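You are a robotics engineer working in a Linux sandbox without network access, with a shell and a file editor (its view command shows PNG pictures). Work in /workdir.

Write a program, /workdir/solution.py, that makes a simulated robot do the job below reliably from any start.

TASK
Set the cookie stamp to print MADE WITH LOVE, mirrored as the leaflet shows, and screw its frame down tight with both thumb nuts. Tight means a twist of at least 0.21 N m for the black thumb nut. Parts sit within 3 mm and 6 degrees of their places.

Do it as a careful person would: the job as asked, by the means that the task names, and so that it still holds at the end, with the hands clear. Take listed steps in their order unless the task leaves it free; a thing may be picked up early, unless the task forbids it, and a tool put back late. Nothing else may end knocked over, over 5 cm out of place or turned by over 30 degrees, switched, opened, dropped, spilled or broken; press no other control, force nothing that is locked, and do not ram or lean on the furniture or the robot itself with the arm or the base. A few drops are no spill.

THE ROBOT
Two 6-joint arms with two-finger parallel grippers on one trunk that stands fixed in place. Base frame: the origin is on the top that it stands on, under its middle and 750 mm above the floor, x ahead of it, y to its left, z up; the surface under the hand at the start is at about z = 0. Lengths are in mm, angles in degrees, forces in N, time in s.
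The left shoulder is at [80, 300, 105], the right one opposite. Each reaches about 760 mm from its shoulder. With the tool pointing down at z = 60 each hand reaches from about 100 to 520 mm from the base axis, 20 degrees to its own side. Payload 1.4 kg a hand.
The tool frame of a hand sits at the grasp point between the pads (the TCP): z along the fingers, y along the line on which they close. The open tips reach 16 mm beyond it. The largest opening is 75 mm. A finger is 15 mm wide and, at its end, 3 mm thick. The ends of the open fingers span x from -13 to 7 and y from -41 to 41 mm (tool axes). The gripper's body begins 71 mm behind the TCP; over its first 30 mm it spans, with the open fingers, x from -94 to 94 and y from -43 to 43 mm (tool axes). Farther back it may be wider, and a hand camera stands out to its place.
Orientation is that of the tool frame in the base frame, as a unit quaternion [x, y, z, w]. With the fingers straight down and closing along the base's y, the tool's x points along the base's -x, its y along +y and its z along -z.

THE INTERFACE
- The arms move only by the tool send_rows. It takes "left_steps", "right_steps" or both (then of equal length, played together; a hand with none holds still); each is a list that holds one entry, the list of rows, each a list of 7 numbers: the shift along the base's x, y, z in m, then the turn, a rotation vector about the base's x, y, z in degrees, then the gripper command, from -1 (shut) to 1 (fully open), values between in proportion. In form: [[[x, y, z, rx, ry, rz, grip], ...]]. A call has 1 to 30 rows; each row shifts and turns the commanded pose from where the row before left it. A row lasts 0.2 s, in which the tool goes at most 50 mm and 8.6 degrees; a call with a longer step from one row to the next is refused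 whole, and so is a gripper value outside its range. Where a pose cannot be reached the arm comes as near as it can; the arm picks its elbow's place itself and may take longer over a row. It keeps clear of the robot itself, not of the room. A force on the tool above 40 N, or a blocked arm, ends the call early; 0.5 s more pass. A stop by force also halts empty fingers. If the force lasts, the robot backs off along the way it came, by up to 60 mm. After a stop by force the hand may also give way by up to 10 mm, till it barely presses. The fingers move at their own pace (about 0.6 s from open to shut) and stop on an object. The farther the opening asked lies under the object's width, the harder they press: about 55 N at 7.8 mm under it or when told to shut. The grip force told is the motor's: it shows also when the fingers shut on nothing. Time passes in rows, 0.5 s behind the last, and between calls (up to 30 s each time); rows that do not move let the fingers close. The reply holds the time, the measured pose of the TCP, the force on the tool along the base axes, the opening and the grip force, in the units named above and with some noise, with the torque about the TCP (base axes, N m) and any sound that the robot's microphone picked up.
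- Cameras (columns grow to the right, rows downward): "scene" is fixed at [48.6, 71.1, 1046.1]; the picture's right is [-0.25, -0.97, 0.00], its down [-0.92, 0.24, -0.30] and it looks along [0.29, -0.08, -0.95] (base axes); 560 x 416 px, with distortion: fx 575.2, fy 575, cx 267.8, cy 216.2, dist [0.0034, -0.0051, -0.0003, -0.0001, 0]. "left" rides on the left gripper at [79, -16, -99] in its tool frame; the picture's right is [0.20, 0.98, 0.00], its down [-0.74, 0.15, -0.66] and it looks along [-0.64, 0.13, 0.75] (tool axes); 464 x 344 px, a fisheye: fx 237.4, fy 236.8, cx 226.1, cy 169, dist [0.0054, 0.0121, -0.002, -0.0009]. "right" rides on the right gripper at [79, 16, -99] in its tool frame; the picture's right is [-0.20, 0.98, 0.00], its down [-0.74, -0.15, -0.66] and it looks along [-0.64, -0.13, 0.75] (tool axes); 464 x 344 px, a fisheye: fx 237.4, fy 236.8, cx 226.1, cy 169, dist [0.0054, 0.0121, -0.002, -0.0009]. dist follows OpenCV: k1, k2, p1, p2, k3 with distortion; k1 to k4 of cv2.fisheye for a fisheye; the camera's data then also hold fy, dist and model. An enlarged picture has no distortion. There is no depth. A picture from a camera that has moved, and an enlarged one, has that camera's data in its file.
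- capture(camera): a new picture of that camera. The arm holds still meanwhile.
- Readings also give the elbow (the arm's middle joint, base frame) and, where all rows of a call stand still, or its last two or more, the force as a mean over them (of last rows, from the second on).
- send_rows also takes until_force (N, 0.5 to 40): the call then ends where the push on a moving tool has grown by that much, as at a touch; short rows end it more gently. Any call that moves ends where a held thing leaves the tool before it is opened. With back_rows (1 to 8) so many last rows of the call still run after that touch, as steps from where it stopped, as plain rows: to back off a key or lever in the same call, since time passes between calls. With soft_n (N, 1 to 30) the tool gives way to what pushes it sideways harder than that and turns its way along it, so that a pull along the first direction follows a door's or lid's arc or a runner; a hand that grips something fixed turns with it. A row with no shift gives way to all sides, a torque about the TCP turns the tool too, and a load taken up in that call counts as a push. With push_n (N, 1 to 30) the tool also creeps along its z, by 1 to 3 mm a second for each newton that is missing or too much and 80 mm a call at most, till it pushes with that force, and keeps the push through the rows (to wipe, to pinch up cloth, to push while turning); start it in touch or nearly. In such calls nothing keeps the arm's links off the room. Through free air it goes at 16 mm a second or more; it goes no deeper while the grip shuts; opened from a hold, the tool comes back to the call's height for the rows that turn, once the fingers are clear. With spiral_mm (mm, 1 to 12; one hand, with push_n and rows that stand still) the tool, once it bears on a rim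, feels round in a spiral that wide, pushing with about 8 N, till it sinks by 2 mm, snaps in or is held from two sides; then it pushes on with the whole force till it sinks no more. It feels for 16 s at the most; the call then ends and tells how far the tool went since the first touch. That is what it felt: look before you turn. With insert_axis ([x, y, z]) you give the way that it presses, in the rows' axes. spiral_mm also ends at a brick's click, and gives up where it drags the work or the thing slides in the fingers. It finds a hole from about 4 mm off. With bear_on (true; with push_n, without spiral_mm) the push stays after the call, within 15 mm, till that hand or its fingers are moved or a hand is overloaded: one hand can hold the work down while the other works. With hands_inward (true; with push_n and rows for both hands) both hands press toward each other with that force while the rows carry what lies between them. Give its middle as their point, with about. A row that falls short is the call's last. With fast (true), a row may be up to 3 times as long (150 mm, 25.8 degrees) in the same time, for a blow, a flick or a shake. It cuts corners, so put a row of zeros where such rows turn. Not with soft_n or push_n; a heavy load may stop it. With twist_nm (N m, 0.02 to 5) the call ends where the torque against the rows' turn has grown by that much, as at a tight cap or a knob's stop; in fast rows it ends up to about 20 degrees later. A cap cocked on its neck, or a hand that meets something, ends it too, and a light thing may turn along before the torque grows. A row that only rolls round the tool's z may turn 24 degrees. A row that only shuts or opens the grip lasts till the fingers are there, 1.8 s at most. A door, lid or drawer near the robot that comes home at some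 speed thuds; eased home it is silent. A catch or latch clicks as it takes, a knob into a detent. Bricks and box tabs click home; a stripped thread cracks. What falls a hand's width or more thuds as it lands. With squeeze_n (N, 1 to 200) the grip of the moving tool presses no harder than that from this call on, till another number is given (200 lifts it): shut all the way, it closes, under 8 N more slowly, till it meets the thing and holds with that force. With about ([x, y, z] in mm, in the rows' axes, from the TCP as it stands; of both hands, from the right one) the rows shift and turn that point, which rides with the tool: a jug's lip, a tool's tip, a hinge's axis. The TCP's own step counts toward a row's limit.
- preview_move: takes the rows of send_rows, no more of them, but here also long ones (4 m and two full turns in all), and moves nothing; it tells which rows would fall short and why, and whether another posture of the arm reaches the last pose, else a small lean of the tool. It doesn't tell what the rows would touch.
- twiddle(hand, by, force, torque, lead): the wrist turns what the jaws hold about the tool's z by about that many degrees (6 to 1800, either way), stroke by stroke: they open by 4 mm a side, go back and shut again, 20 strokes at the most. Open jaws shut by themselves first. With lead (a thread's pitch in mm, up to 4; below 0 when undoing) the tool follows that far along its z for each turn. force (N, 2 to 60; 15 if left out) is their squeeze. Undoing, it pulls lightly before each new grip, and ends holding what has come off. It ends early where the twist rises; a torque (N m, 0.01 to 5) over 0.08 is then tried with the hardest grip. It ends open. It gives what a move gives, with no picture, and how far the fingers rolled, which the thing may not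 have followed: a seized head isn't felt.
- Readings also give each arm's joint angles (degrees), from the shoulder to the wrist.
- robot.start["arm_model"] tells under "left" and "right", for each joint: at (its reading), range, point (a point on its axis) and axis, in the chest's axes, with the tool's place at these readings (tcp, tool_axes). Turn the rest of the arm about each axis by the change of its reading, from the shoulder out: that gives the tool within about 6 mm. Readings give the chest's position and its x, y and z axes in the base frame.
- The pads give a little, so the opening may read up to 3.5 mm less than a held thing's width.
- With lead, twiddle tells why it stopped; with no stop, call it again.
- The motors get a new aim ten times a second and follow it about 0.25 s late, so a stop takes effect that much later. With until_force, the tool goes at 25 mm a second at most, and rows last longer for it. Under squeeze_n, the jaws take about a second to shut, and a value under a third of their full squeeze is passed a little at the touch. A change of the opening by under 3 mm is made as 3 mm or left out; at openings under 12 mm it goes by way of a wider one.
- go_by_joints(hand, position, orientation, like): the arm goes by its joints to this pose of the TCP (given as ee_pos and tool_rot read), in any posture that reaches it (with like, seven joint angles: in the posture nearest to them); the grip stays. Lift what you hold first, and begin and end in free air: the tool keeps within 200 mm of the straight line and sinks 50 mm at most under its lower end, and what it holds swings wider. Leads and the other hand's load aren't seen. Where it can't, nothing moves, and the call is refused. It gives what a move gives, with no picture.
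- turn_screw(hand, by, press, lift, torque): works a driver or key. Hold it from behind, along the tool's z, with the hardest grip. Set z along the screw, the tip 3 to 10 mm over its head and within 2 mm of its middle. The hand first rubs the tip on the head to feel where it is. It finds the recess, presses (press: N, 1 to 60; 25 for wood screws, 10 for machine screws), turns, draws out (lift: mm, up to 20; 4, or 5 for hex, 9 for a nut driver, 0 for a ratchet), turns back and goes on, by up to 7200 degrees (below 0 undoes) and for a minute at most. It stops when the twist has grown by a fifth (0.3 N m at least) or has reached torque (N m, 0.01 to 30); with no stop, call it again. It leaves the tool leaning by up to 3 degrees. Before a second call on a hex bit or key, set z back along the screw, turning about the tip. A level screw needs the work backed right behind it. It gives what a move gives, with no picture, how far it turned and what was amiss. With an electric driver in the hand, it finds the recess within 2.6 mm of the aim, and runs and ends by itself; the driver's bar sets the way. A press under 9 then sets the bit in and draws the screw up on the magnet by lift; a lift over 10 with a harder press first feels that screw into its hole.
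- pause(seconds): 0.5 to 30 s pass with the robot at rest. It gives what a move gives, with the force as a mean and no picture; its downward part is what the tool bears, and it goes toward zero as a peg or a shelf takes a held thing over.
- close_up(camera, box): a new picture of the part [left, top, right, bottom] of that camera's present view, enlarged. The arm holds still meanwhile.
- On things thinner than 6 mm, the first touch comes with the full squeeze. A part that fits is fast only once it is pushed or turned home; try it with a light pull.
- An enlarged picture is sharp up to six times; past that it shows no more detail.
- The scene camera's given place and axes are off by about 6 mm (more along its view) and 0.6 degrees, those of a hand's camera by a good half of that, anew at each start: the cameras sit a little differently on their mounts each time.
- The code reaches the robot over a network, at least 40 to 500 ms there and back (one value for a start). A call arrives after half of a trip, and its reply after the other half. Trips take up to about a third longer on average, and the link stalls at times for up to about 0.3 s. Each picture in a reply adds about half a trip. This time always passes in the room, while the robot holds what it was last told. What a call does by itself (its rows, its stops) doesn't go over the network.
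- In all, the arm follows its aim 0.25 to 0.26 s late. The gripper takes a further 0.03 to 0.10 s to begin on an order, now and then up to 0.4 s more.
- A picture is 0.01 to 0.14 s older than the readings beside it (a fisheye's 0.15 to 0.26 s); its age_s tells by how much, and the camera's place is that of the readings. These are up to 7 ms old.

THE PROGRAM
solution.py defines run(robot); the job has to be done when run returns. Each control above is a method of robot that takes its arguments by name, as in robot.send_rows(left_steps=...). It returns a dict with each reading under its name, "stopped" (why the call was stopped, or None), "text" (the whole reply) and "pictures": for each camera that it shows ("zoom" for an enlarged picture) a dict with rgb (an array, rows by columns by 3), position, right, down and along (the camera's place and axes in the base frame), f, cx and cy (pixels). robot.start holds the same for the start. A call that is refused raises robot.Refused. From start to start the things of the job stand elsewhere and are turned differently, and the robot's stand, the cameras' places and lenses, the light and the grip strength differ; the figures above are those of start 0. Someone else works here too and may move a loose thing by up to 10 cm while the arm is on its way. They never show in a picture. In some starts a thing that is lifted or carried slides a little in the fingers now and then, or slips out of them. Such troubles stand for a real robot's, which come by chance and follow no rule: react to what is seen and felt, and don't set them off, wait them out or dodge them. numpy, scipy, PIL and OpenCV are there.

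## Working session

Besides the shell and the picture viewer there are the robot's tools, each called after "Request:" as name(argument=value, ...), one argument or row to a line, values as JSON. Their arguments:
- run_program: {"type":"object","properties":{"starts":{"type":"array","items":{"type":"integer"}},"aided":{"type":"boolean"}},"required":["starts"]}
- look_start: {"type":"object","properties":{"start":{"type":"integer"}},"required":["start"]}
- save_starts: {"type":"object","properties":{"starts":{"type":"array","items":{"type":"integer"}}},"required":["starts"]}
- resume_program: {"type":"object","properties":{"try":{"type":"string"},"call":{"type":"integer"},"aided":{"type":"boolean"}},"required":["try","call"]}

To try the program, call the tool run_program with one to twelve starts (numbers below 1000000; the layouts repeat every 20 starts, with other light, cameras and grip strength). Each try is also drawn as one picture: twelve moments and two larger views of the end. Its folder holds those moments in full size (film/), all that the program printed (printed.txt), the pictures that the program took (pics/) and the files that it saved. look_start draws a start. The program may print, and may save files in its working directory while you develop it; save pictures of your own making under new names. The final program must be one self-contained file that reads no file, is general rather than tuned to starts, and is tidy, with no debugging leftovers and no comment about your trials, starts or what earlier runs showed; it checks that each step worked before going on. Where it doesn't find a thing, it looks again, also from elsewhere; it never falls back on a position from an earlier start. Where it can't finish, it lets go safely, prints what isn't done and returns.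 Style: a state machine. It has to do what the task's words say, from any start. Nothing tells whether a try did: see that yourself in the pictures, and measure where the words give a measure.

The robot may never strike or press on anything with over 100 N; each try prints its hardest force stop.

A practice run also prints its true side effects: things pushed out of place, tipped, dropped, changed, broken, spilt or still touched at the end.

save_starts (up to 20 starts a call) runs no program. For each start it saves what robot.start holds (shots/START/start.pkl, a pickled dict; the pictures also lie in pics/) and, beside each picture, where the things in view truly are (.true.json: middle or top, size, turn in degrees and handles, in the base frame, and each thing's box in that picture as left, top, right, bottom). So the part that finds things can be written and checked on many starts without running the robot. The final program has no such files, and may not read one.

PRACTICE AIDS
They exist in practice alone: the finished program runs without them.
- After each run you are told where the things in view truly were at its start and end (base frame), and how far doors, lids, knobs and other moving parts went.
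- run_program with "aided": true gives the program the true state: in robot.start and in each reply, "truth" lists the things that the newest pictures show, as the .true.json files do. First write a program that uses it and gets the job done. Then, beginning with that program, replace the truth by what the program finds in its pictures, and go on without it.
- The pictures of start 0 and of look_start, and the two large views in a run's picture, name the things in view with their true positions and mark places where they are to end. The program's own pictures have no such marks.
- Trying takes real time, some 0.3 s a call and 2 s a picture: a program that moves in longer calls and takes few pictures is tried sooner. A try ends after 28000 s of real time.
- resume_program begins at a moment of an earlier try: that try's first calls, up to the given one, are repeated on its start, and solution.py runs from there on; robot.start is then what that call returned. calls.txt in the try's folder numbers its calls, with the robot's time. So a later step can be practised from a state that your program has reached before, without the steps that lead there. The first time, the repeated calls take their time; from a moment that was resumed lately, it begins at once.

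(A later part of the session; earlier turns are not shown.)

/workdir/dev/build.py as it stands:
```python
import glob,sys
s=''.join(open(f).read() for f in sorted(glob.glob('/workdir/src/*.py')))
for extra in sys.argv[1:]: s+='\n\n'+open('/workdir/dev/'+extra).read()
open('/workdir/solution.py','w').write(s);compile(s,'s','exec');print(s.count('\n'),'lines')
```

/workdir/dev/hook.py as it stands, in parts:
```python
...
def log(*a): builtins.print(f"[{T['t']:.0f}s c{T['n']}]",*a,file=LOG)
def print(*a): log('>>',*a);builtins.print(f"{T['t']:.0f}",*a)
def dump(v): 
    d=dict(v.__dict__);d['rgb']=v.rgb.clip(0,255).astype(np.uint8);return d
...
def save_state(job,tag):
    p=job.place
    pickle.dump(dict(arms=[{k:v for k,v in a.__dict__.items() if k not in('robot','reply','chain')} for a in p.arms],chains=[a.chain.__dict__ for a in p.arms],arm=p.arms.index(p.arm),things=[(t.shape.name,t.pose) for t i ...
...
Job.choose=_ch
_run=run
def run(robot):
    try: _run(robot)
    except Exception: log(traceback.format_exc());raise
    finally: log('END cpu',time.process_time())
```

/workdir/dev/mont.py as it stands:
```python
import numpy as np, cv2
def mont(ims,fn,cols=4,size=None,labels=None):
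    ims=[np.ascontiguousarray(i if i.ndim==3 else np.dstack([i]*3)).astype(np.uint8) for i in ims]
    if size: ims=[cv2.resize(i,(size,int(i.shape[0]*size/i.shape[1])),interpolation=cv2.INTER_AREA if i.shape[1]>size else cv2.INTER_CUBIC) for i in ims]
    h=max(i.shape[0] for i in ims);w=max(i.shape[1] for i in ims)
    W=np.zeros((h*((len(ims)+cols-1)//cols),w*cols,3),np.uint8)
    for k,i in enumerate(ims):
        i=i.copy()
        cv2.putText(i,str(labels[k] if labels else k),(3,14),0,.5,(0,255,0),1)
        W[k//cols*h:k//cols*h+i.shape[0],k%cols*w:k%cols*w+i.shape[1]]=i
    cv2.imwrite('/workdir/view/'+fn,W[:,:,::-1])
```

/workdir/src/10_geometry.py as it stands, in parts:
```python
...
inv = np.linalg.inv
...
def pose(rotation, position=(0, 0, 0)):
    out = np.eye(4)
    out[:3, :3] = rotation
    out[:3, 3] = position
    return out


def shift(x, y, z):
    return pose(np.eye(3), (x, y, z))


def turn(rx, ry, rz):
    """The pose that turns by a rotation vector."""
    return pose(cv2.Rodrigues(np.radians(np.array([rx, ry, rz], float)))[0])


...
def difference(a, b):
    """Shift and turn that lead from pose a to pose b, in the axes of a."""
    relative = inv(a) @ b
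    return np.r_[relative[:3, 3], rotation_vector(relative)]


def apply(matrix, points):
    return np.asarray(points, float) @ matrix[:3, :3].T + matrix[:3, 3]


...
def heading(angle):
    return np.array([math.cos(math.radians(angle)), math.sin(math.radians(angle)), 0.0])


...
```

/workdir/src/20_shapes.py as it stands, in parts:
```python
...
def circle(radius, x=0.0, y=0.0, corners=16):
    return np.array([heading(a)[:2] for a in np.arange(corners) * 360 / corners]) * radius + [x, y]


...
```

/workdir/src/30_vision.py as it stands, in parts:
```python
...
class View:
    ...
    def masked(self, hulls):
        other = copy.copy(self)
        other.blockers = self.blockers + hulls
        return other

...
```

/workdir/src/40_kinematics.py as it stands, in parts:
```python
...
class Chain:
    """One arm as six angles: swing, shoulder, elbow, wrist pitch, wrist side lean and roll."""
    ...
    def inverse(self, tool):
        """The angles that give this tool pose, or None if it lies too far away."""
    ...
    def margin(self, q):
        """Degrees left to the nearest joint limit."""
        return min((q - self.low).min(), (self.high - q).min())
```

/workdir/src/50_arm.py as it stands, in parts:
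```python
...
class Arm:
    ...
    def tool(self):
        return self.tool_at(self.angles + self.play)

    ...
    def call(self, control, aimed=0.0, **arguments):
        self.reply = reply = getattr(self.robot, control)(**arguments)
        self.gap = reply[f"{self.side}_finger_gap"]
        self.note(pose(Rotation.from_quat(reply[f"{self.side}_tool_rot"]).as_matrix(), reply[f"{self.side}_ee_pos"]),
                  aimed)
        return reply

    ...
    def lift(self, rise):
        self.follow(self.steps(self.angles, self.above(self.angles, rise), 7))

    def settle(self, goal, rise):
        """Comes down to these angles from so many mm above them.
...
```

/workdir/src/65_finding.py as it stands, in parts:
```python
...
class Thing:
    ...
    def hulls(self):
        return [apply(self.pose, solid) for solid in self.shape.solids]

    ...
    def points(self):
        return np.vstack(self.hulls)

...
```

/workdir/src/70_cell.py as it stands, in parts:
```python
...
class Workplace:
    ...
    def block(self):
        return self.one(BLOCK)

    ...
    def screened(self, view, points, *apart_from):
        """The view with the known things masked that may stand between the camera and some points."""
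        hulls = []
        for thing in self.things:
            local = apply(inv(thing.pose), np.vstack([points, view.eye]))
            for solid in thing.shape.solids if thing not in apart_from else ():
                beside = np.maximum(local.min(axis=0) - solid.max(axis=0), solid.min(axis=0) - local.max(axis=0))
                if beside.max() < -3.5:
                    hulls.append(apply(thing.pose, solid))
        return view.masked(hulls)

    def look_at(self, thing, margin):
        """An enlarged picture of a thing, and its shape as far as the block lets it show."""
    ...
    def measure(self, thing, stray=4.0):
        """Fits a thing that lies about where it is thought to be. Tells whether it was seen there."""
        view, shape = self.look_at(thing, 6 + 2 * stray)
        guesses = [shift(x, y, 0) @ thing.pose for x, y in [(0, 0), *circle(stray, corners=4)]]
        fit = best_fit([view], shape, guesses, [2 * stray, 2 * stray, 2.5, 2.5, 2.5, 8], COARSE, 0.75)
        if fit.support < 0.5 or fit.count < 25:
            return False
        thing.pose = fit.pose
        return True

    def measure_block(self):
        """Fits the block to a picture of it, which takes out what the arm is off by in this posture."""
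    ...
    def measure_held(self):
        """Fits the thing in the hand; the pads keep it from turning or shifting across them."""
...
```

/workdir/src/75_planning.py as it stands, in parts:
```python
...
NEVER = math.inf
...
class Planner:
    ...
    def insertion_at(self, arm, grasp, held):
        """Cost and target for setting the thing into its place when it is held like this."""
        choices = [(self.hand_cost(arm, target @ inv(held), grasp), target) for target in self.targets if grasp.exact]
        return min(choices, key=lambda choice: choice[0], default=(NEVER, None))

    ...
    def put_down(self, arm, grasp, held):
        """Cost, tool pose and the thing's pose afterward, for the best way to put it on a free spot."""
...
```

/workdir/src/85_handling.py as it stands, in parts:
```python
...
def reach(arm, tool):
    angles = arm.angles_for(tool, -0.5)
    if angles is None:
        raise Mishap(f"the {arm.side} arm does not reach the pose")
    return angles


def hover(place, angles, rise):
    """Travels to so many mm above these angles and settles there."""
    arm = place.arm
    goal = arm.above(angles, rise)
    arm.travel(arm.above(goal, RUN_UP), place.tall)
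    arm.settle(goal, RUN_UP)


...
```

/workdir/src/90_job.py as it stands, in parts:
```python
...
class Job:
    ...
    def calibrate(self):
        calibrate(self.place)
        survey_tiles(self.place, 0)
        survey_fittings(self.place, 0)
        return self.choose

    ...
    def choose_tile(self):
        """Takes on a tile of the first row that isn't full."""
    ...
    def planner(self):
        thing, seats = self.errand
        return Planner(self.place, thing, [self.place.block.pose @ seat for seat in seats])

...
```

```bash
cd /workdir && grep -v 'joints allow' runs/012_start2/log.txt | awk -F'[][s]' '$2>515 && $2<560' | cut -c1-150; grep -v 'joints allow' runs/012_start1/log.txt | awk -F'[][s]' '$2>525 && $2<570' | cut -c1-150; python dev/show.py a.png 012_start2:104,105,106,107,108,109,110,111
```

```text
[522s c251]     settle left [-1.1 -1.   1.2  0.5  0.1  0.3] F [ 0.4  0.2 -0.4]
[522s c252]     fit#100 tile D 0.87/289 [290.  382.2   2.1] yaw 145.4 lean 0.9
[526s c253]     settle left [ 0.1 -1.5  0.6  0.1 -0.1  0.2] F [-0.5  0.1 -0.2]
[528s c254]     grip (0, 25) 13.2 tool [286.6 382.7  31.2] F [ 0.3 -0.2 -0.2]
[530s c256]     fit#101 tile D 0.85/123 [290.7 381.1  36.1] yaw 145.3 lean 0.8
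[530s c256]     held vs grasp [-1.  -0.1 -0.4  0.1  0.2  0. ]
[540s c258]     settle left [-0.4  0.8  3.2 -0.6  0.3  0.1] F [-0.4 -0.1 -0.9]
[540s c259]     fit#102 tile D 0.77/130 [279.3   1.7  44.8] yaw -174.5 lean 2.3
[540s c259]     held vs grasp [-1.5  0.3  2.2 -0.6  1.5 -0.1]
[540s c260]     fit#103 block 1.00/524 [265.1  31.5  28. ] yaw -174.6 lean 0.2
[544s c261]     settle left [ 0.2  1.6  0.5 -0.1  0.4  0.3] F [ 1.7 -0.7  0.6]
[544s c262]     fit#104 tile D 0.84/103 [278.1  -0.9  30. ] yaw -174.8 lean 1.3
[544s c262]     held vs grasp [-0.6  0.   1.3 -0.1  2.3 -0.3]
[544s c263]     fit#105 block 1.00/479 [264.7  30.8  27.8] yaw -174.5 lean 0.3
[547s c264]     settle left [ 0.4 -0.5 -3.7  0.4 -0.1 -0.1] F [ 0.7 -1.6  0.4]
[547s c265]     fit#106 tile D 0.82/101 [278.3  -3.4  33.3] yaw -174.2 lean 0.9
[547s c265]     held vs grasp [-0.9  0.2  1.4 -0.4  1.9 -0.7]
[547s c266]     fit#107 block 1.00/487 [264.7  30.8  27.9] yaw -174.4 lean 0.3
[551s c267]     settle left [ 1.  -1.1  0.5  0.   0.   0.5] F [-0.4 -0.5 -0.1]
[551s c268]     fit#108 tile D 0.88/96 [279.2  -4.   28.4] yaw -175.3 lean 0.8
[551s c268]     held vs grasp [-1.4  0.1  2.2 -0.   2.  -0.4]
[551s c269]     fit#109 block 1.00/478 [264.5  30.4  28. ] yaw -174.5 lean 0.1
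[551s c269]     lined up [-0.2  1.2 -0.   0.5 -0.1 -0.8]
[556s c271]     grip (23,) 23.1 tool [272.7  -4.1  58.1] F [ 0.  -0.7 -0.3]
[558s c273]     fit#110 block 1.00/491 [264.5  30.4  28.2] yaw -174.5 lean 0.1
[558s c274]     fit#111 tile D 0.23/200 [276.3  -3.1  19.5] yaw 160.2 lean 2.1
[558s c274] >> Setback: the tile D is not seen in its place.
[558s c274] STATE 274
[529s c246]     settle right [-2.5 -0.9 -2.8  0.1 -0.6 -0.2] F [-1.   0.9  1.3]
[529s c247]     fit#102 tile M 0.70/122 [ 284.1 -146.7   57. ] yaw -125.5 lean 5.0
[529s c247]     held vs grasp [ 1.8  0.9 -3.3 -1.6 -2.7 -0.2]
[529s c248]     fit#103 block 0.99/567 [275.  -99.   29.5] yaw -125.8 lean 0.8
[534s c249]     settle right [ 2.5 -0.8 -2.4 -0.2  1.1  0.8] F [0.3 1.4 5. ]
[534s c250]     fit#104 tile M 0.76/123 [ 285.3 -146.4   29.7] yaw -126.9 lean 2.5
[534s c250]     held vs grasp [ 0.6  0.  -0.2  0.1  0.  -0.4]
[534s c251]     fit#105 block 0.99/543 [274.8 -99.5  29.5] yaw -125.6 lean 1.0
[538s c252]     settle right [ 3.   0.6  6.2  0.2  0.4 -0.1] F [ 0.7 -0.1  0.3]
[538s c253]     fit#106 tile M -1.00/0 [0. 0. 0.] yaw 0.0 lean 0.0
[538s c253] >> Setback: the tile M is not seen in the fingers.
[544s c255]     settle right [-4.3 -1.3 -2.8  0.3 -1.1  0.1] F [-1.1  0.7  0.7]
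[544s c256]     fit#107 tile M 0.71/120 [ 284.5 -145.7   57.9] yaw -125.3 lean 5.6
[544s c256]     held vs grasp [ 2.4  1.2 -4.6 -1.9 -3.3 -0.3]
[544s c257]     fit#108 block 0.99/556 [274.6 -98.5  29.7] yaw -125.5 lean 0.9
[549s c258]     settle right [ 2.1 -1.  -3.2 -0.3  0.8  0.1] F [-0.6 -0.2  4.4]
[549s c259]     fit#109 tile M 0.79/126 [ 286.3 -145.    29.5] yaw -126.0 lean 2.9
[549s c259]     held vs grasp [ 0.4  0.   0.1 -0.3  0.2 -0.5]
[549s c260]     fit#110 block 0.99/547 [275.4 -99.4  29.6] yaw -125.8 lean 1.0
[553s c261]     settle right [-0.4 -1.   1.8  0.3  0.2  0.2] F [0.5 0.  3.4]
[553s c262]     fit#111 tile M 0.78/123 [ 286.8 -144.6   29.2] yaw -126.2 lean 1.5
[553s c262]     held vs grasp [ 0.5 -0.   0.1  0.   0.1 -0.4]
[553s c263]     fit#112 block 1.00/557 [275.  -98.7  29.4] yaw -125.7 lean 0.8
[558s c264]     settle right [ 2.8 -0.8  3.2  0.3  0.2  0.4] F [-0.5  0.7 -0.6]
[558s c265]     fit#113 tile M 0.69/114 [ 285.8 -145.    26.4] yaw -127.7 lean 2.8
[558s c265]     held vs grasp [-0.5 -0.5  0.8  1.5 -1.1  0.7]
[558s c266]     fit#114 block 0.99/542 [ 275.8 -100.    29.9] yaw -125.9 lean 0.8
[563s c267]     settle right [-1.3 -1.  -1.1  0.3 -0.7  0.1] F [-0.5  1.3 -0.6]
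[563s c268]     fit#115 tile M 0.74/115 [ 286.3 -145.8   33.1] yaw -125.1 lean 1.1
[563s c268]     held vs grasp [ 0.5 -0.1  0.1  0.5  0.2  0. ]
[563s c269]     fit#116 block 0.99/561 [275.  -98.9  29.5] yaw -125.7 lean 0.8
[567s c270]     settle right [-0.2 -1.3  0.7  0.   0.3  0.3] F [-0.3  1.5 -0.9]
[567s c271]     fit#117 tile M 0.77/123 [ 286.2 -144.5   30. ] yaw -125.3 lean 1.0
[567s c271]     held vs grasp [ 0.4 -0.1  0.4  0.1  0.5 -0.6]
[567s c272]     fit#118 block 0.99/552 [275.3 -99.7  29.8] yaw -125.6 lean 1.0
[567s c272]     lined up [-1.2  0.6  0.   0.  -0.4  0.4]
```

View /workdir/view/a.png

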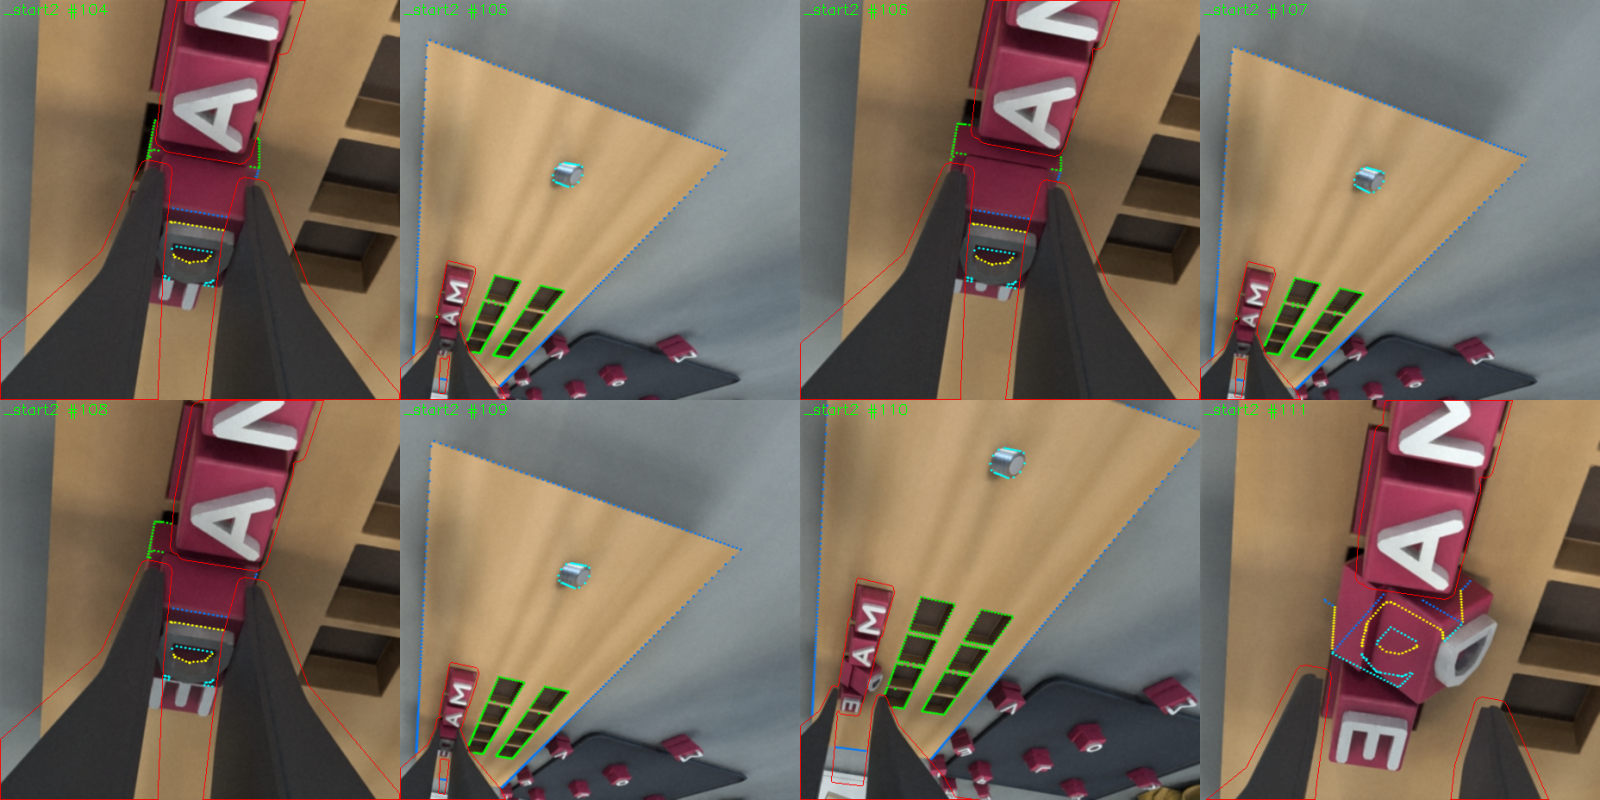

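```bash
cd /workdir && python - <<'EOF'
import re
p='src/70_cell.py';s=open(p).read()
s=s.replace('''        hulls = []
        for thing in self.things:
            local = apply(inv(thing.pose), np.vstack([points, view.eye]))
            for solid in thing.shape.solids if thing not in apart_from else ():
                beside = np.maximum(local.min(axis=0) - solid.max(axis=0), solid.min(axis=0) - local.max(axis=0))
                if beside.max() < -3.5:
                    hulls.append(apply(thing.pose, solid))
        return view.masked(hulls)
''','''        hulls, level = [], (points[:, 2].min() + points[:, 2].max()) / 2
        for thing in (thing for thing in self.things if thing not in apart_from):
            local = apply(inv(thing.pose), np.vstack([points, view.eye]))
            for solid, hull in zip(thing.shape.solids, thing.hulls):
                beside = np.maximum(local.min(axis=0) - solid.max(axis=0), solid.min(axis=0) - local.max(axis=0))
                if beside.max() < -3.5 and hull[:, 2].max() > level + 2:
                    hulls.append(hull)
        return view.masked(hulls)
''')
s=s.replace('''        view, shape = self.look_at(thing, 6 + 2 * stray)
        guesses = [shift(x, y, 0) @ thing.pose for x, y in [(0, 0), *circle(stray, corners=4)]]
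''','''        view, shape = self.look_at(thing, 6 + 3 * stray)
        guesses = [shift(x, y, 0) @ thing.pose
                   for x, y in [(0, 0), *circle(1.2 * stray, corners=6), *circle(2.6 * stray, corners=12)]]
''')
open(p,'w').write(s)
p='dev/hook.py';s=open(p).read()
s=s.replace('''_run=run
def run(robot):
    try: _run(robot)
''','''class Tap:
    def __init__(s,robot): s.r=robot;s.start=robot.start;s.Refused=robot.Refused;s.f=open('trace.pkl','wb');s.put('start',{},robot.start)
    def put(s,n,k,r): pickle.dump((n,k,{a:b for a,b in r.items() if a!='pictures'}),s.f);s.f.flush()
    def __getattr__(s,n):
        def w(**k):
            r=getattr(s.r,n)(**k);s.put(n,k,r);return r
        return w
MAIN=[run]
def run(robot):
    try: MAIN[0](Tap(robot))
''')
open(p,'w').write(s)
EOF
cat > dev/x3.py <<'EOF'
def x3(robot):
    job=Job(robot);p=job.place;job.calibrate()
    save_state(job,T['n']);log('STATE',T['n'])
    job.choose_tile();arm=p.arm;pl=job.planner()
    cost,target=pl.insertion_at(arm,p.grasp,p.held)
    while cost==NEVER:
        put_down(p,pl);job.choose_tile();arm=p.arm;pl=job.planner();cost,target=pl.insertion_at(arm,p.grasp,p.held)
    seat=inv(p.block.pose)@target
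    rng=np.random.default_rng(1)
    for i in range(14):
        off=heading(rng.uniform(0,360))*[0,2,3,4][i%4]
        goal=lambda:reach(arm,p.block.pose@shift(*off)@shift(0,0,14)@seat@inv(p.held))
        hover(p,goal(),12);p.measure_held();p.measure_block()
        arm.settle(goal(),15)
        where=lambda:difference(p.block.pose@seat,arm.tool@p.held)
        p.measure_held();p.measure_block();log('TRY',i,'before',where(),'block',p.block.pose[:3,3])
        t0=T['t']
        r=arm.call('send_rows',**{arm.side+'_steps':[[[0,0,0,0,0,0,-1]]*3]},push_n=5,spiral_mm=[3,5][i%2],insert_axis=[0,0,-1])
        log('   text',[l for l in r['text'].split('\n') if not l.startswith(('left','right','time','chest')) and 'joints allow' not in l],r['stopped'],f"dt {r['time']-t0:.1f}")
        log('   read after',where(),'F',r[arm.side+'_wrist_force'])
        try: p.measure_held();p.measure_block();log('   seen after',where(),'block',p.block.pose[:3,3])
        except Mishap as e: log(e)
        arm.lift(30)
MAIN[0]=x3
EOF
python dev/build.py hook.py x3.py && echo ok
```

```text
1861 lines
ok
```

Request:
run_program(
  starts=[1,2,3],
)

```text
start 1: the program crashed; ended at 588 s after 235 calls; force stops 0; side effects: st tile11 is still touched; picture: runs/013_start1/film.png
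truly, at the start (base frame, mm): cookie stamp block middle [271.0, -105.0, 22.0], turned 53.0 degrees; letter m tile middle [448.0, 258.0, 12.0], turned -1.0 degrees; letter a tile middle [353.0, 252.0, 16.0], turned 94.0 degrees; letter d tile middle [445.0, 160.0, 12.0], turned 101.0 degrees; letter e tile middle [388.0, 127.0, 16.0], turned -179.0 degrees; letter m tile middle [246.0, 182.0, 12.0], turned 16.0 degrees; letter i tile middle [247.0, 325.0, 12.0], turned -124.0 degrees; letter t tile middle [328.0, 203.0, 16.0], turned 98.0 degrees; letter h tile middle [379.0, 182.0, 16.0], turned 34.0 degrees; letter l tile middle [277.0, 87.0, 16.0], turned 56.0 degrees; letter o tile middle [308.0, 335.0, 12.0], turned 1.0 degrees; letter v tile middle [342.0, 162.0, 16.0], turned 93.0 degrees; letter e tile middle [279.0, 147.0, 16.0], turned -70.0 degrees; fluted stamp frame middle [382.0, -383.0, 21.0], turned -96.0 degrees; black thumb nut middle [280.0, -307.0, 18.0], turned 65.0 degrees; black thumb nut middle [267.0, -485.0, 18.0], turned -56.0 degrees
truly, at the end (base frame, mm): cookie stamp block middle [271.0, -105.0, 22.0], turned 53.0 degrees; letter m tile middle [448.0, 258.0, 12.0], turned -1.0 degrees; letter a tile middle [353.0, 252.0, 16.0], turned 94.0 degrees; letter d tile middle [445.0, 160.0, 12.0], turned 101.0 degrees; letter e tile middle [388.0, 127.0, 16.0], turned -179.0 degrees; letter m tile middle [246.0, 182.0, 12.0], turned 16.0 degrees; letter i tile middle [247.0, 325.0, 12.0], turned -124.0 degrees; letter t tile middle [328.0, 203.0, 16.0], turned 98.0 degrees; letter h tile middle [379.0, 182.0, 16.0], turned 34.0 degrees; letter l tile middle [277.0, 87.0, 16.0], turned 56.0 degrees; letter o tile middle [308.0, 335.0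, 12.0], turned 1.0 degrees; letter v tile middle [342.0, 162.0, 16.0], turned 93.0 degrees; letter e tile middle [318.0, -100.0, 67.0], turned -128.0 degrees; fluted stamp frame middle [382.0, -383.0, 21.0], turned -96.0 degrees; black thumb nut middle [280.0, -307.0, 18.0], turned 65.0 degrees; black thumb nut middle [267.0, -485.0, 18.0], turned -56.0 degrees
Traceback (most recent call last):
  File "solution.py", line 1833, in run
    try: MAIN[0](Tap(robot))
         ~~~~~~~^^^^^^^^^^^^
  File "solution.py", line 1850, in x3
    hover(p,goal(),12);p.measure_held();p.measure_block()
            ~~~~^^
  File "solution.py", line 1849, in <lambda>
    goal=lambda:reach(arm,p.block.pose@shift(*off)@shift(0,0,14)@seat@inv(p.held))
                ~~~~~^^^^^^^^^^^^^^^^^^^^^^^^^^^^^^^^^^^^^^^^^^^^^^^^^^^^^^^^^^^^^
  File "solution.py", line 1514, in reach
    raise Mishap(f"the {arm.side} arm does not reach the pose")
<run_path>.Mishap: the left arm does not reach the pose

start 2: the program ran to its end; ended at 716 s after 290 calls; force stops 0; side effects: st tile11 is still touched; picture: runs/013_start2/film.png
truly, at the start (base frame, mm): cookie stamp block middle [265.0, 29.0, 22.0], turned 6.0 degrees; letter m tile middle [243.0, 249.0, 12.0], turned -16.0 degrees; letter a tile middle [279.0, 297.0, 16.0], turned -24.0 degrees; letter d tile middle [297.0, 376.0, 16.0], turned 146.0 degrees; letter e tile middle [351.0, 132.0, 12.0], turned 143.0 degrees; letter m tile middle [371.0, 435.0, 12.0], turned 107.0 degrees; letter i tile middle [405.0, 134.0, 12.0], turned -63.0 degrees; letter t tile middle [448.0, 233.0, 12.0], turned 49.0 degrees; letter h tile middle [446.0, 175.0, 12.0], turned -70.0 degrees; letter l tile middle [351.0,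 228.0, 16.0], turned -76.0 degrees; letter o tile middle [302.0, 236.0, 16.0], turned 26.0 degrees; letter v tile middle [283.0, 127.0, 12.0], turned -88.0 degrees; letter e tile middle [265.0, 435.0, 12.0], turned 131.0 degrees; fluted stamp frame middle [376.0, -269.0, 21.0], turned -94.0 degrees; black thumb nut middle [244.0, -275.0, 18.0], turned -118.0 degrees; black thumb nut middle [280.0, -175.0, 18.0], turned 34.0 degrees
truly, at the end (base frame, mm): cookie stamp block middle [263.0, 28.0, 22.0], turned 5.0 degrees; letter m tile middle [243.0, 249.0, 12.0], turned -16.0 degrees; letter a tile middle [279.0, 297.0, 16.0], turned -24.0 degrees; letter d tile middle [297.0, 376.0, 16.0], turned 146.0 degrees; letter e tile middle [351.0, 132.0, 12.0], turned 143.0 degrees; letter m tile middle [371.0, 435.0, 12.0], turned 107.0 degrees; letter i tile middle [405.0, 134.0, 12.0], turned -63.0 degrees; letter t tile middle [448.0, 233.0, 12.0], turned 49.0 degrees; letter h tile middle [446.0, 175.0, 12.0], turned -70.0 degrees; letter l tile middle [351.0, 228.0, 16.0], turned -76.0 degrees; letter o tile middle [302.0, 236.0, 16.0], turned 26.0 degrees; letter v tile middle [234.0, 116.0, 12.0], turned -85.0 degrees; letter e tile middle [288.0, -1.0, 44.0], turned -176.0 degrees; fluted stamp frame middle [376.0, -269.0, 21.0], turned -94.0 degrees; black thumb nut middle [244.0, -275.0, 18.0], turned -118.0 degrees; black thumb nut middle [280.0, -175.0, 18.0], turned 34.0 degrees

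start 3: the program ran to its end; ended at 791 s after 276 calls; force stops 0; side effects: st tile3 is still touched; picture: runs/013_start3/film.png
truly, at the start (base frame, mm): cookie stamp block middle [256.0, -96.0, 22.0], turned -177.0 degrees; letter m tile middle [445.0, 222.0, 16.0], turned 44.0 degrees; letter a tile middle [442.0, 186.0, 16.0], turned 11.0 degrees; letter d tile middle [330.0, 148.0, 16.0], turned 54.0 degrees; letter e tile middle [258.0, 166.0, 16.0], turned -133.0 degrees; letter m tile middle [420.0, 136.0, 16.0], turned -26.0 degrees; letter i tile middle [265.0, 326.0, 12.0], turned 140.0 degrees; letter t tile middle [318.0, 209.0, 16.0], turned -40.0 degrees; letter h tile middle [426.0, 271.0, 16.0], turned 84.0 degrees; letter l tile middle [249.0, 271.0, 16.0], turned 160.0 degrees; letter o tile middle [360.0, 197.0, 16.0], turned 165.0 degrees; letter v tile middle [242.0, 39.0, 12.0], turned 84.0 degrees; letter e tile middle [247.0, 181.0, 16.0], turned 49.0 degrees; fluted stamp frame middle [379.0, -353.0, 21.0], turned -87.0 degrees; black thumb nut middle [301.0, -424.0, 18.0], turned 92.0 degrees; black thumb nut middle [272.0, -264.0, 18.0], turned -179.0 degrees
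truly, at the end (base frame, mm): cookie stamp block middle [256.0, -96.0, 22.0], turned -177.0 degrees; letter m tile middle [445.0, 222.0, 16.0], turned 44.0 degrees; letter a tile middle [442.0, 186.0, 16.0], turned 10.0 degrees; letter d tile middle [330.0, 148.0, 16.0], turned 54.0 degrees; letter e tile middle [274.0, -138.0, 61.0], turned -176.0 degrees; letter m tile middle [420.0, 136.0, 16.0], turned -26.0 degrees; letter i tile middle [265.0, 326.0, 12.0], turned 140.0 degrees; letter t tile middle [318.0, 209.0, 16.0], turned -40.0 degrees; letter h tile middle [426.0, 271.0, 16.0], turned 84.0 degrees; letter l tile middle [249.0, 271.0, 16.0], turned 160.0 degrees; letter o tile middle [360.0, 197.0, 16.0], turned 165.0 degrees; letter v tile middle [242.0, 39.0, 12.0], turned 84.0 degrees; letter e tile middle [247.0, 181.0, 16.0], turned 49.0 degrees; fluted stamp frame middle [379.0, -353.0, 21.0], turned -87.0 degrees; black thumb nut middle [301.0, -424.0, 18.0], turned 92.0 degrees; black thumb nut middle [272.0, -264.0, 18.0], turned -179.0 degrees
```

```bash
cd /workdir; for s in 1 2 3; do echo == $s; grep -E 'TRY|text|read after|seen after|not seen' runs/013_start$s/log.txt | cut -c1-260 | sed 's/^\[[^]]*\] *//' | head -36; done
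```

```text
== 1
TRY 0 before [-4.1 -3.8  9.  -1.2  0.7  0.3] block [272.4 -99.2  29.3]
text ['the left tool went since the first touch: [0.1, -0.2, 0.1]'] None dt 18.2
read after [-5.7 -0.9  7.3  2.2 -0.  -0.3] F [-2.5, 3.9, 3.7]
seen after [-3.7 -1.2  9.4  2.4  0.2 -0.5] block [274.  -97.9  27.8]
TRY 1 before [ -1.9 -10.   14.1  -1.6   0.7   0.3] block [272.9 -97.5  28.3]
text ['the left tool went since the first touch: [1.0, 3.1, -0.2]'] None dt 18.5
read after [ -5.4 -11.1   8.    0.7   0.2   0. ] F [-3.9, 5.0, 4.9]
seen after [ -5.3 -12.    8.7   0.3   0.6  -0.4] block [273.7 -98.3  27.1]
TRY 2 before [ -2.8 -11.3  10.   -2.4   1.3  -0. ] block [273.9 -99.6  30. ]
text ['the left tool went since the first touch: [0.2, -0.2, -0.3]'] None dt 18.2
read after [ -5.5 -11.1   6.8  -0.7   1.4  -0. ] F [-4.0, 5.3, 1.2]
seen after [ -2.9 -10.2   9.   -0.2   1.5  -0.4] block [274.8 -97.3  28. ]
TRY 3 before [ 2.  -8.1  9.1 -1.4  0.5  0.3] block [274.1 -98.3  29.8]
text ['the left tool went since the first touch: [0.6, 0.5, 0.3]'] None dt 19.2
read after [ 1.5 -7.1  7.1  2.2 -1.1  0.1] F [-5.2, 5.0, 5.5]
seen after [ 2.2 -6.3  9.   2.1 -0.9 -0.2] block [273.8 -97.6  27.4]
TRY 4 before [ 0.2 -6.5 10.1 -1.3  0.5  0.6] block [274.  -98.2  28.9]
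text ['the left tool went since the first touch: [0.3, -0.1, 0.3]'] None dt 18.4
read after [-0.4 -3.2  7.8  1.8  0.   0.5] F [-0.7, 0.2, 5.7]
seen after [ 0.9 -3.4  9.3  1.6  0.4 -0.1] block [274.9 -97.7  27.4]
TRY 5 before [ -2.9 -11.6  12.4  -2.3   1.   -0. ] block [274.2 -97.9  29. ]
text ['the left tool went since the first touch: [0.2, 1.3, -0.2]'] None dt 18.4
read after [ -5.4 -10.4   7.1   0.6   2.2   0.3] F [-4.2, 6.1, 6.1]
seen after [ -4.9 -11.    8.9   0.6   2.5   0.2] block [275.1 -98.   27.3]
TRY 6 before [ 1.1 -8.5  9.  -1.5  0.4 -0.2] block [273.6 -98.9  29.3]
text ['the left tool went since the first touch: [0.1, 0.0, 0.4]'] None dt 18.2
read after [-0.4 -6.8  7.5  3.2 -0.9 -0.3] F [-3.5, 4.4, 3.4]
seen after [ 1.7 -5.9  9.4  3.6 -0.6 -0.5] block [274.1 -97.   27.4]
TRY 7 before [-2.4 -5.7 19.4 -0.8  0.4  0. ] block [273.7 -98.2  29.1]
text ['the left tool went since the first touch: [0.4, 1.6, 0.3]'] None dt 18.8
read after [-4.2 -6.3  7.6  3.3 -1.4 -0.5] F [-4.6, 3.3, 6.5]
seen after [-3.5 -5.7  9.4  3.4 -1.  -0.6] block [273.6 -97.5  27.2]
TRY 8 before [ 2.  -0.2  8.6 -0.8  0.2  0. ] block [273.6 -98.8  29.5]
text ['the left tool went since the first touch: [0.2, -0.3, 0.1]'] None dt 18.6
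read after [ 1.5  0.7  6.5  2.9 -1.2  0. ] F [-2.9, 6.4, 2.2]
seen after [ 2.8  1.8  8.4  3.1 -1.   0. ] block [273.4 -97.5  27.7]
== 2
TRY 0 before [-1.   0.3 13.1 -0.1 -0.1  0.2] block [264.6  31.   27.9]
text ['the left tool went since the first touch: [-0.1, 0.0, 0.1]'] None dt 18.9
read after [ 0.2  0.1 -1.6  1.2  0.5 -0.3] F [3.1, -3.3, 8.1]
seen after [-2.2 -0.3  5.8 -0.8 14.2  0.7] block [264.   30.9  26.6]
TRY 1 before [ 3.7 -0.9 14.2 -0.1 -0.1 -0.2] block [264.   31.1  27.8]
text ['the left tool went since the first touch: [4.2, 1.3, -8.8]'] None dt 18.7
read after [-2.1 -0.8 -2.1  2.2  0.5 -0.2] F [1.3, -1.6, 7.8]
seen after [-1.9 -0.6  5.8  0.9 12.2  0.3] block [264.9  31.5  26.1]
TRY 2 before [ 3.4  2.4 12.3 -0.2 -0.3 -0.4] block [264.   31.6  27.6]
text ['the left tool went since the first touch: [-0.3, -0.1, 0.2]'] None dt 18.5
read after [ 2.4  3.   7.7  1.4  0.3 -1.1] F [0.5, -2.3, 4.7]
seen after [ 3.5  3.3  8.5  1.6  0.1 -1.3] block [265.   31.9  26.7]
TRY 3 before [ 3.9 -1.2 15.6  0.   0.1  0.1] block [264.1  31.5  27.6]
text ['the left tool went since the first touch: [2.7, 0.2, -0.2]'] None dt 18.5
read after [ 2.5  0.2  6.6 -0.1  0.  -0.3] F [-2.5, 5.3, 6.9]
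seen after [ 1.5 -1.3  8.3 -0.1 -0.4 -0.3] block [263.1  29.8  26. ]
TRY 4 before [ 1.6  0.2 13.   0.2 -0.3 -0.7] block [263.5  30.9  27.6]
text ['the left tool went since the first touch: [0.2, 0.5, -7.2]', 'stopped in row 3 (left hand): it sank and bears again, or is held from two sides; the commanded pose is now the measured one'] stopped in row 3 (left hand): it sank and bears a
read after [ 0.1  0.4 -0.9  0.8  0.3 -0.7] F [0.3, -0.5, 1.1]
seen after [-2.9 -0.4  5.2 -1.1 14.9  0.7] block [263.   30.5  27.2]
TRY 5 before [ 1.  -1.  13.   0.3 -0.5 -0.2] block [263.9  31.6  27.6]
text ['the left tool went since the first touch: [-0.4, -0.5, -0.2]'] None dt 19.3
read after [ 0.8  1.6 -1.   0.   1.6 -0. ] F [5.0, 0.1, 8.6]
seen after [-2.9 -0.2  5.5 -1.7 16.2  1.2] block [262.8  30.   27. ]
TRY 6 before [ 3.3 -2.  17.1  0.4 -0.2 -0.6] block [263.   30.3  27.6]
text ['the left tool went since the first touch: [0.2, 0.4, 0.1]'] None dt 18.7
read after [ 1.4 -2.2  7.6  2.   0.4 -1.3] F [-3.8, 1.1, 3.3]
seen after [ 2.8 -1.4  8.7  2.2  0.1 -1.7] block [264.1  31.1  26.5]
TRY 7 before [-1.5  2.7 15.4 -0.1 -0.5 -0.1] block [263.7  30.8  27.4]
text ['the left tool went since the first touch: [-0.3, -1.9, 0.0]'] None dt 18.4
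read after [ 0.3  6.2  8.  -0.2 -0.1 -0.3] F [4.4, 0.3, 10.3]
seen after [-1.5  4.6  8.6 -0.1  0.  -0.1] block [262.2  29.1  26.9]
TRY 8 before [ 1.4  1.5 16.   0.3 -0.1 -0. ] block [263.4  30.4  27.7]
text ['the left tool went since the first touch: [-0.2, 0.0, -0.2]'] None dt 18.4
read after [-0.1  2.3  7.1  2.2  1.  -1.1] F [-2.1, 1.0, 3.2]
seen after [ 1.   3.2  8.5  2.5  0.7 -1.4] block [264.   31.   26.5]
== 3
TRY 0 before [-0.2  0.1 15.7 -0.1 -0.1 -0.3] block [261.8 -94.8  26.7]
text ['the right tool went since the first touch: [-0.2, 0.1, -0.1]'] None dt 20.6
read after [-0.5 -0.6 -1.  -0.4  0.4 -0.2] F [-2.7, -2.2, 2.9]
seen after [-3.2 -0.   4.8  1.7 14.2 -1.2] block [261.4 -94.7  26.4]
TRY 1 before [ 2.4  0.5 16.6 -0.2  0.   0.1] block [262.  -95.4  27. ]
text ['the right tool went since the first touch: [3.4, -0.4, -9.1]', 'stopped in row 3 (right hand): it sank and bears again, or is held from two sides; the commanded pose is now the measured one'] stopped in row 3 (right hand): it sank and bea
read after [-0.6  0.  -1.1 -1.5 -0.7  0.1] F [0.5, -1.1, 0.9]
seen after [-2.5  0.5  5.8  0.4 12.5 -0.6] block [261.7 -95.2  26.4]
TRY 2 before [  5.3   3.3  10.4  -1.8 -14.9   0.5] block [259.1 -95.7  27.1]
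text ['the right tool went since the first touch: [-0.2, 0.1, 0.1]'] None dt 19.6
read after [  5.3   1.9  10.   -2.3 -15.8   0.1] F [-3.3, -2.9, 4.1]
seen after [  6.1   3.   10.4  -2.1 -16.   -0.1] block [259.7 -94.6  26.6]
TRY 3 before [ 3.5 -0.2 13.7  0.1 -0.1 -0.5] block [261.1 -94.6  26.9]
text ['the right tool went since the first touch: [0.2, 0.0, -7.3]', 'stopped in row 3 (right hand): it sank and bears again, or is held from two sides; the commanded pose is now the measured one'] stopped in row 3 (right hand): it sank and bear
read after [-0.1 -0.4 -0.6 -0.   1.1 -0.5] F [0.7, 0.0, 1.9]
seen after [-2.2 -0.1  5.6  1.8 14.6 -1.1] block [260.8 -94.4  26.8]
TRY 4 before [ 1.1  1.5 15.7 -0.1  0.1  0.1] block [262.1 -95.4  27. ]
text ['the right tool went since the first touch: [-0.3, 0.1, 0.0]'] None dt 20.6
read after [ 0.1 -1.2 -1.1 -0.5  1.  -0.2] F [-2.5, -2.8, 4.8]
seen after [-2.1  0.4  6.   1.7 14.1 -1.2] block [261.1 -94.3  26.5]
TRY 5 before [-1.7  1.2 15.9 -0.5  0.3  0.2] block [261.8 -95.4  26.9]
text ['the right tool went since the first touch: [0.8, -1.7, 0.1]'] None dt 20.0
read after [-4.   0.8  7.8 -2.8  2.1  0.1] F [3.6, 2.3, 6.3]
seen after [-4.3  1.   8.4 -2.9  2.1 -0.2] block [261.4 -95.3  26.1]
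TRY 6 before [ 0.6 -1.2 14.3  0.5  0.  -0.4] block [262.3 -95.8  26.8]
text ['the right tool went since the first touch: [-0.2, 0.2, -0.1]'] None dt 20.0
read after [-0.  -3.4  7.7 -0.2  0.4 -0.9] F [-1.9, -2.4, 3.5]
seen after [-0.5 -2.4  8.3 -0.3  0.3 -1.6] block [261.5 -95.1  26.2]
TRY 7 before [-3.7  1.9 14.9  0.  -0.   0. ] block [261.7 -95.5  26.6]
text ['the right tool went since the first touch: [0.4, -1.0, -0.1]'] None dt 20.0
read after [-5.1  0.7  7.9 -2.2  2.6 -0.1] F [4.0, 1.0, 7.1]
seen after [-6.1  1.3  8.3 -2.6  2.9 -0.2] block [260.7 -95.1  26.1]
TRY 8 before [-0.7  1.8 13.1  0.3 -0.1 -0.6] block [261.6 -95.2  26.7]
text ['the right tool went since the first touch: [-0.3, 0.1, -0.1]'] None dt 19.8
read after [-2.5 -0.4  7.5 -0.3  1.  -0.6] F [-3.2, -2.2, 3.2]
seen after [-5.2  0.8 14.4  2.4 16.2 -1.6] block [261.  -94.6  26.5]
```

```bash
cd /workdir && cat > dev/trace.py <<'EOF'
import sys; sys.path.insert(0,'/workdir/dev')
from lib import *
def load_trace(run):
    out=[];f=open(f'/workdir/runs/{run}/trace.pkl','rb')
    while True:
        try: out.append(pickle.load(f))
        except EOFError: return out
def readpose(r,side): return pose(Rotation.from_quat(r[side+'_tool_rot']).as_matrix(),r[side+'_ee_pos'])
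def track(tr,side):
    st=tr[0][2];ch=Chain(st,side);C=ch.start_tool.copy();out=[]
    for i,(n,k,r) in enumerate(tr[1:],1):
        if side+'_steps' not in k: continue
        path=[]
        for row in k[side+'_steps'][0]:
            C=pose((turn(*row[3:6])@C)[:3,:3],C[:3,3]+1000*np.array(row[:3]));path.append(C)
        extra=[l for l in r['text'].split('\n') if l.strip() and ':' not in l[:24] and 'joints allow' not in l]
        out.append(dict(i=i,C=C,path=path,R=readpose(r,side),r=r,k=k,extra=extra))
    return ch,out
if __name__=='__main__':
    tr=load_trace(sys.argv[1]);side=sys.argv[2];ch,o=track(tr,side)
    np.set_printoptions(precision=1)
    for d in o[int(sys.argv[3]):int(sys.argv[4])]:
        a,q=ch.inverse(d['C']),ch.inverse(d['R'])
        print(d['i'],len(d['path']),'q',q.round(0).astype(int),'lag',None if a is None else a-q,'xyz',d['C'][:3,3]-d['R'][:3,3],'m%.0f'%ch.margin(q),[e[:90] for e in d['extra']] or '')
EOF
python dev/trace.py 013_start1 left 0 62
```

```text
1 9 q [ 20 -90  80  85   0   0] lag [ 0.5 -0.7  0.9 -1.1  0.4 -0.4] xyz [-0.6  3.9 -0.6] m16 
27 30 q [-49 -87  83  73   2 -73] lag [-0.3  0.6  0.6 -0.9  0.8 -1.4] xyz [ 2.4 -1.9 -4.8] m29 
28 12 q [-70 -87  85  69   3 -96] lag [-0.5  0.8  0.1 -0.8  0.8 -0.5] xyz [-0.1 -4.  -3.6] m22 
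31 13 q [ -76 -113  128   27   11  -96] lag [-0.4 -0.9  0.8 -0.8  0.5  0.4] xyz [-1.   1.5  1.5] m22 
34 21 q [-72 -50  45  96   0 -95] lag [ 0.6  1.2 -1.4  0.9 -0.9  0.6] xyz [ 1.7  0.6 -3.3] m6 
36 30 q [-61 -74  83  46   0   0] lag [ 0.3 -1.3  0.9 -1.2 -0.6  0.8] xyz [ 0.5 -0.2  6.1] m56 
38 17 q [-61 -38  21  95   0   0] lag [ 0.2  1.1 -0.8  0.8 -0.2  0.6] xyz [-0.1  1.2 -5.2] m7 
40 23 q [-54 -95 111  27  -5  30] lag [ 0.5 -0.9  0.7 -1.  -0.9  0.7] xyz [0.7 0.1 4.7] m51 
42 18 q [-52 -50  43  97   0  95] lag [ 0.4  1.2 -1.1  0.6  0.7  0.7] xyz [ 5.3  1.6 -4.8] m5 
44 22 q [ -47 -113  128   27  -10   96] lag [ 0.5 -0.9  0.7 -0.9 -1.  -0.6] xyz [-0.6  1.2  2.7] m22 
46 13 q [-51 -87  84  69  -4  96] lag [-0.5  1.1 -1.4  1.   0.7  0.4] xyz [ 0.4 -2.8 -0.4] m22 
48 7 q [ -38 -102   97   80    0  101] lag [ 0.3 -0.4  0.8  0.6  0.7  1. ] xyz [-1.1  5.6 -3.3] m17 
50 11 q [-34 -72  66  82   1 103] lag [ 0.6  1.4 -1.3  0.5  0.5  0.4] xyz [ 6.7  2.3 -3.7] m15 
52 12 q [  3 -87  84  78   0 102] lag [ 0.4 -1.1  0.5 -0.7 -0.6 -0.1] xyz [-0.2  0.3  4.4] m16 
54 11 q [  11 -117  107   85    0  101] lag [ 0.7 -1.1  1.4  0.5 -0.9 -0.7] xyz [-7.4 -1.5 -4.4] m17 
56 9 q [ 26 -98 109  77   1  85] lag [-0.1  0.6  0.8 -0.6  0.7 -0. ] xyz [-2.3  0.6 -6.3] m25 
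58 9 q [  33 -110  118   80    1   79] lag [ 0.4 -0.   0.8 -0.4  0.5 -0.5] xyz [-3.2  1.3 -3.6] m22 
60 11 q [ 12 -91 103  76   1  88] lag [-0.4  1.1  0.5 -0.8 -0.5  0.4] xyz [ 0.6 -3.4 -6.8] m25 
62 8 q [  6 -88 100  77   1  88] lag [-0.4  0.5  1.  -1.   0.6  0.6] xyz [-1.3 -0.4 -7.3] m25 
64 9 q [  1 -78  88  78   1  91] lag [-0.7  0.6  1.1 -0.8  0.6  0.6] xyz [-2.2 -2.3 -8.5] m24 
66 9 q [  2 -71  79  79   1  92] lag [ 0.4  1.3  0.3 -0.4  0.5  0.6] xyz [-0.   4.4 -9.5] m22 
68 8 q [ -7 -78  88  77   1  91] lag [ 0.   0.4  0.6 -0.2  0.4 -0.6] xyz [-2.8  1.5 -5.2] m25 
70 9 q [ -4 -90 101  76   1  87] lag [ 0.1  0.6  0.8 -0.7 -0.7 -0.4] xyz [-2.  -1.5 -5.4] m26 
72 8 q [-12 -84  95  77   1  89] lag [-0.6  0.9  0.8 -0.8 -0.4  0.8] xyz [-2.  -4.  -7.4] m25 
74 9 q [-18 -93 105  76   1  87] lag [-0.4  0.4  1.  -0.9  0.7 -0.7] xyz [-2.2  0.9 -6.2] m25 
76 9 q [ -13 -102  113   78    1   83] lag [ 0.5  0.4  0.9 -0.8  0.6 -0.8] xyz [-0.8  4.1 -5.6] m24 
78 10 q [-30 -86  97  77   1  88] lag [-0.5  1.1  0.8 -1.  -0.4  0.9] xyz [-2.2 -3.4 -8.4] m25 
80 10 q [-17 -71  80  79   1  92] lag [ 0.   0.7  0.9 -0.7  0.4  0.8] xyz [-0.7  1.7 -8.6] m22 
82 9 q [-11 -64  68  83   1  93] lag [ 0.4  0.8  1.2 -1.  -0.6  0.5] xyz [ -1.    1.2 -10.5] m19 
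84 9 q [-23 -67  74  81   1  93] lag [-0.2  0.6  0.8 -0.8  0.7 -0.6] xyz [-0.8  1.5 -7.7] m21 
86 18 q [ 20 -90  81  84   1   0] lag [ 0.5 -1.2  0.9  0.7 -1.  -0.8] xyz [-7.  -2.6  0.9] m18 
107 19 q [-42 -82  96  75   0 -30] lag [-0.5  1.   0.5 -0.8  0.1 -0.4] xyz [-0.9 -1.6 -6.4] m27 
108 13 q [-42 -81  98  72   1 -31] lag [-0.3 -0.2 -0.1 -0.1 -0.2  0.2] xyz [-0.8 -2.2  1. ] m30 
110 14 q [-41 -82 103  66   0 -31] lag [-0.2 -0.4  0.2 -0.3 -0.1  0. ] xyz [-0.5 -1.4  0.8] m36 
111 16 q [-41 -82 103  66   0 -31] lag [-0.2 -0.1  0.  -0.4 -0.   0.2] xyz [ 0.5 -1.8  0.3] m36 
112 3 q [-41 -82 103  66   0 -31] lag [-0.3 -0.2  0.1 -0.5  0.1  0.3] xyz [ 0.4 -2.1  0.3] m36 
113 8 q [-41 -84  98  72   0 -31] lag [-0.1 -1.  -1.   0.8 -0.   0.1] xyz [ 1.2 -2.2  8.5] m29 
115 29 q [-63 -37  21 100  -2 -67] lag [-0.3  1.9 -1.9  1.4 -0.7 -0.7] xyz [-3.9 -2.1 -7.5] m2 
116 13 q [-62 -35  21 100  -2 -67] lag [-0.1  0.4 -0.5  0.5  0.1 -0. ] xyz [-1.2  0.3 -0.8] m2 
119 12 q [-62 -35  25  98  -2 -67] lag [-0.3 -0.2 -0.6 -0.2 -0.1  0.1] xyz [-0.8 -3.8  4. ] m4 
122 3 q [-62 -41  36  89  -1 -68] lag [ -0.2   5.8 -11.8   8.4  -1.    0.7] xyz [-3.1 -4.   4.7] m12 ['the left tool went since the first touch: [0.1, -0.2, 0.1]']
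125 8 q [-62 -40  29  96  -2 -68] lag None xyz [-1.7 -6.3 17.4] m6 
126 9 q [-62 -36  20 100  -3 -68] lag None xyz [-5.8 -3.4 18.9] m2 
127 13 q [-62 -34  20  99  -3 -67] lag None xyz [-7.1  1.2 21.4] m2 
130 15 q [-63 -36  26  98  -2 -67] lag None xyz [-4.  -7.5 22.9] m3 
133 3 q [-62 -42  38  90  -2 -68] lag None xyz [ -6.7 -12.4  28.4] m11 ['the left tool went since the first touch: [1.0, 3.1, -0.2]']
136 8 q [-62 -40  31  96  -2 -68] lag None xyz [ -7.9 -14.7  50.2] m6 
137 10 q [-62 -37  21  99  -3 -68] lag None xyz [ -8.2 -18.7  48.1] m3 
138 13 q [-62 -33  16  99  -3 -68] lag None xyz [-16.   -5.9  49. ] m2 
141 13 q [-63 -35  25  99  -2 -67] lag None xyz [-11.  -15.5  52.6] m2 
144 3 q [-63 -39  32  94  -2 -67] lag None xyz [-12.3 -17.6  55.3] m8 ['the left tool went since the first touch: [0.2, -0.2, -0.3]']
147 8 q [-63 -37  24 100  -2 -67] lag None xyz [-12.5 -15.6  66.5] m2 
148 8 q [-62 -38  24  99  -3 -67] lag None xyz [-10.8 -20.   62.9] m2 
149 13 q [-62 -34  19  99  -3 -67] lag None xyz [-14.4 -15.6  73.6] m2 
152 15 q [-63 -36  26  98  -3 -67] lag None xyz [-12.7 -21.6  78.5] m4 
155 3 q [-62 -43  39  88  -3 -67] lag None xyz [-15.1 -23.5  79.7] m14 ['the left tool went since the first touch: [0.6, 0.5, 0.3]']
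158 8 q [-62 -40  32  94  -3 -67] lag None xyz [-17.  -28.1 100.7] m8 
159 9 q [-62 -38  25  97  -3 -68] lag None xyz [-14.  -32.4 102.5] m5 
160 14 q [-61 -35  19 100  -3 -69] lag None xyz [-22.  -27.7 104.3] m2 
163 15 q [-62 -36  26  97  -3 -67] lag None xyz [-19.2 -32.  108.6] m5 
166 3 q [-63 -41  35  90  -2 -67] lag None xyz [-21.4 -31.  110.1] m12 ['the left tool went since the first touch: [0.3, -0.1, 0.3]']
169 8 q [-63 -40  31  95  -2 -67] lag None xyz [-19.4 -34.7 131.2] m7 
```

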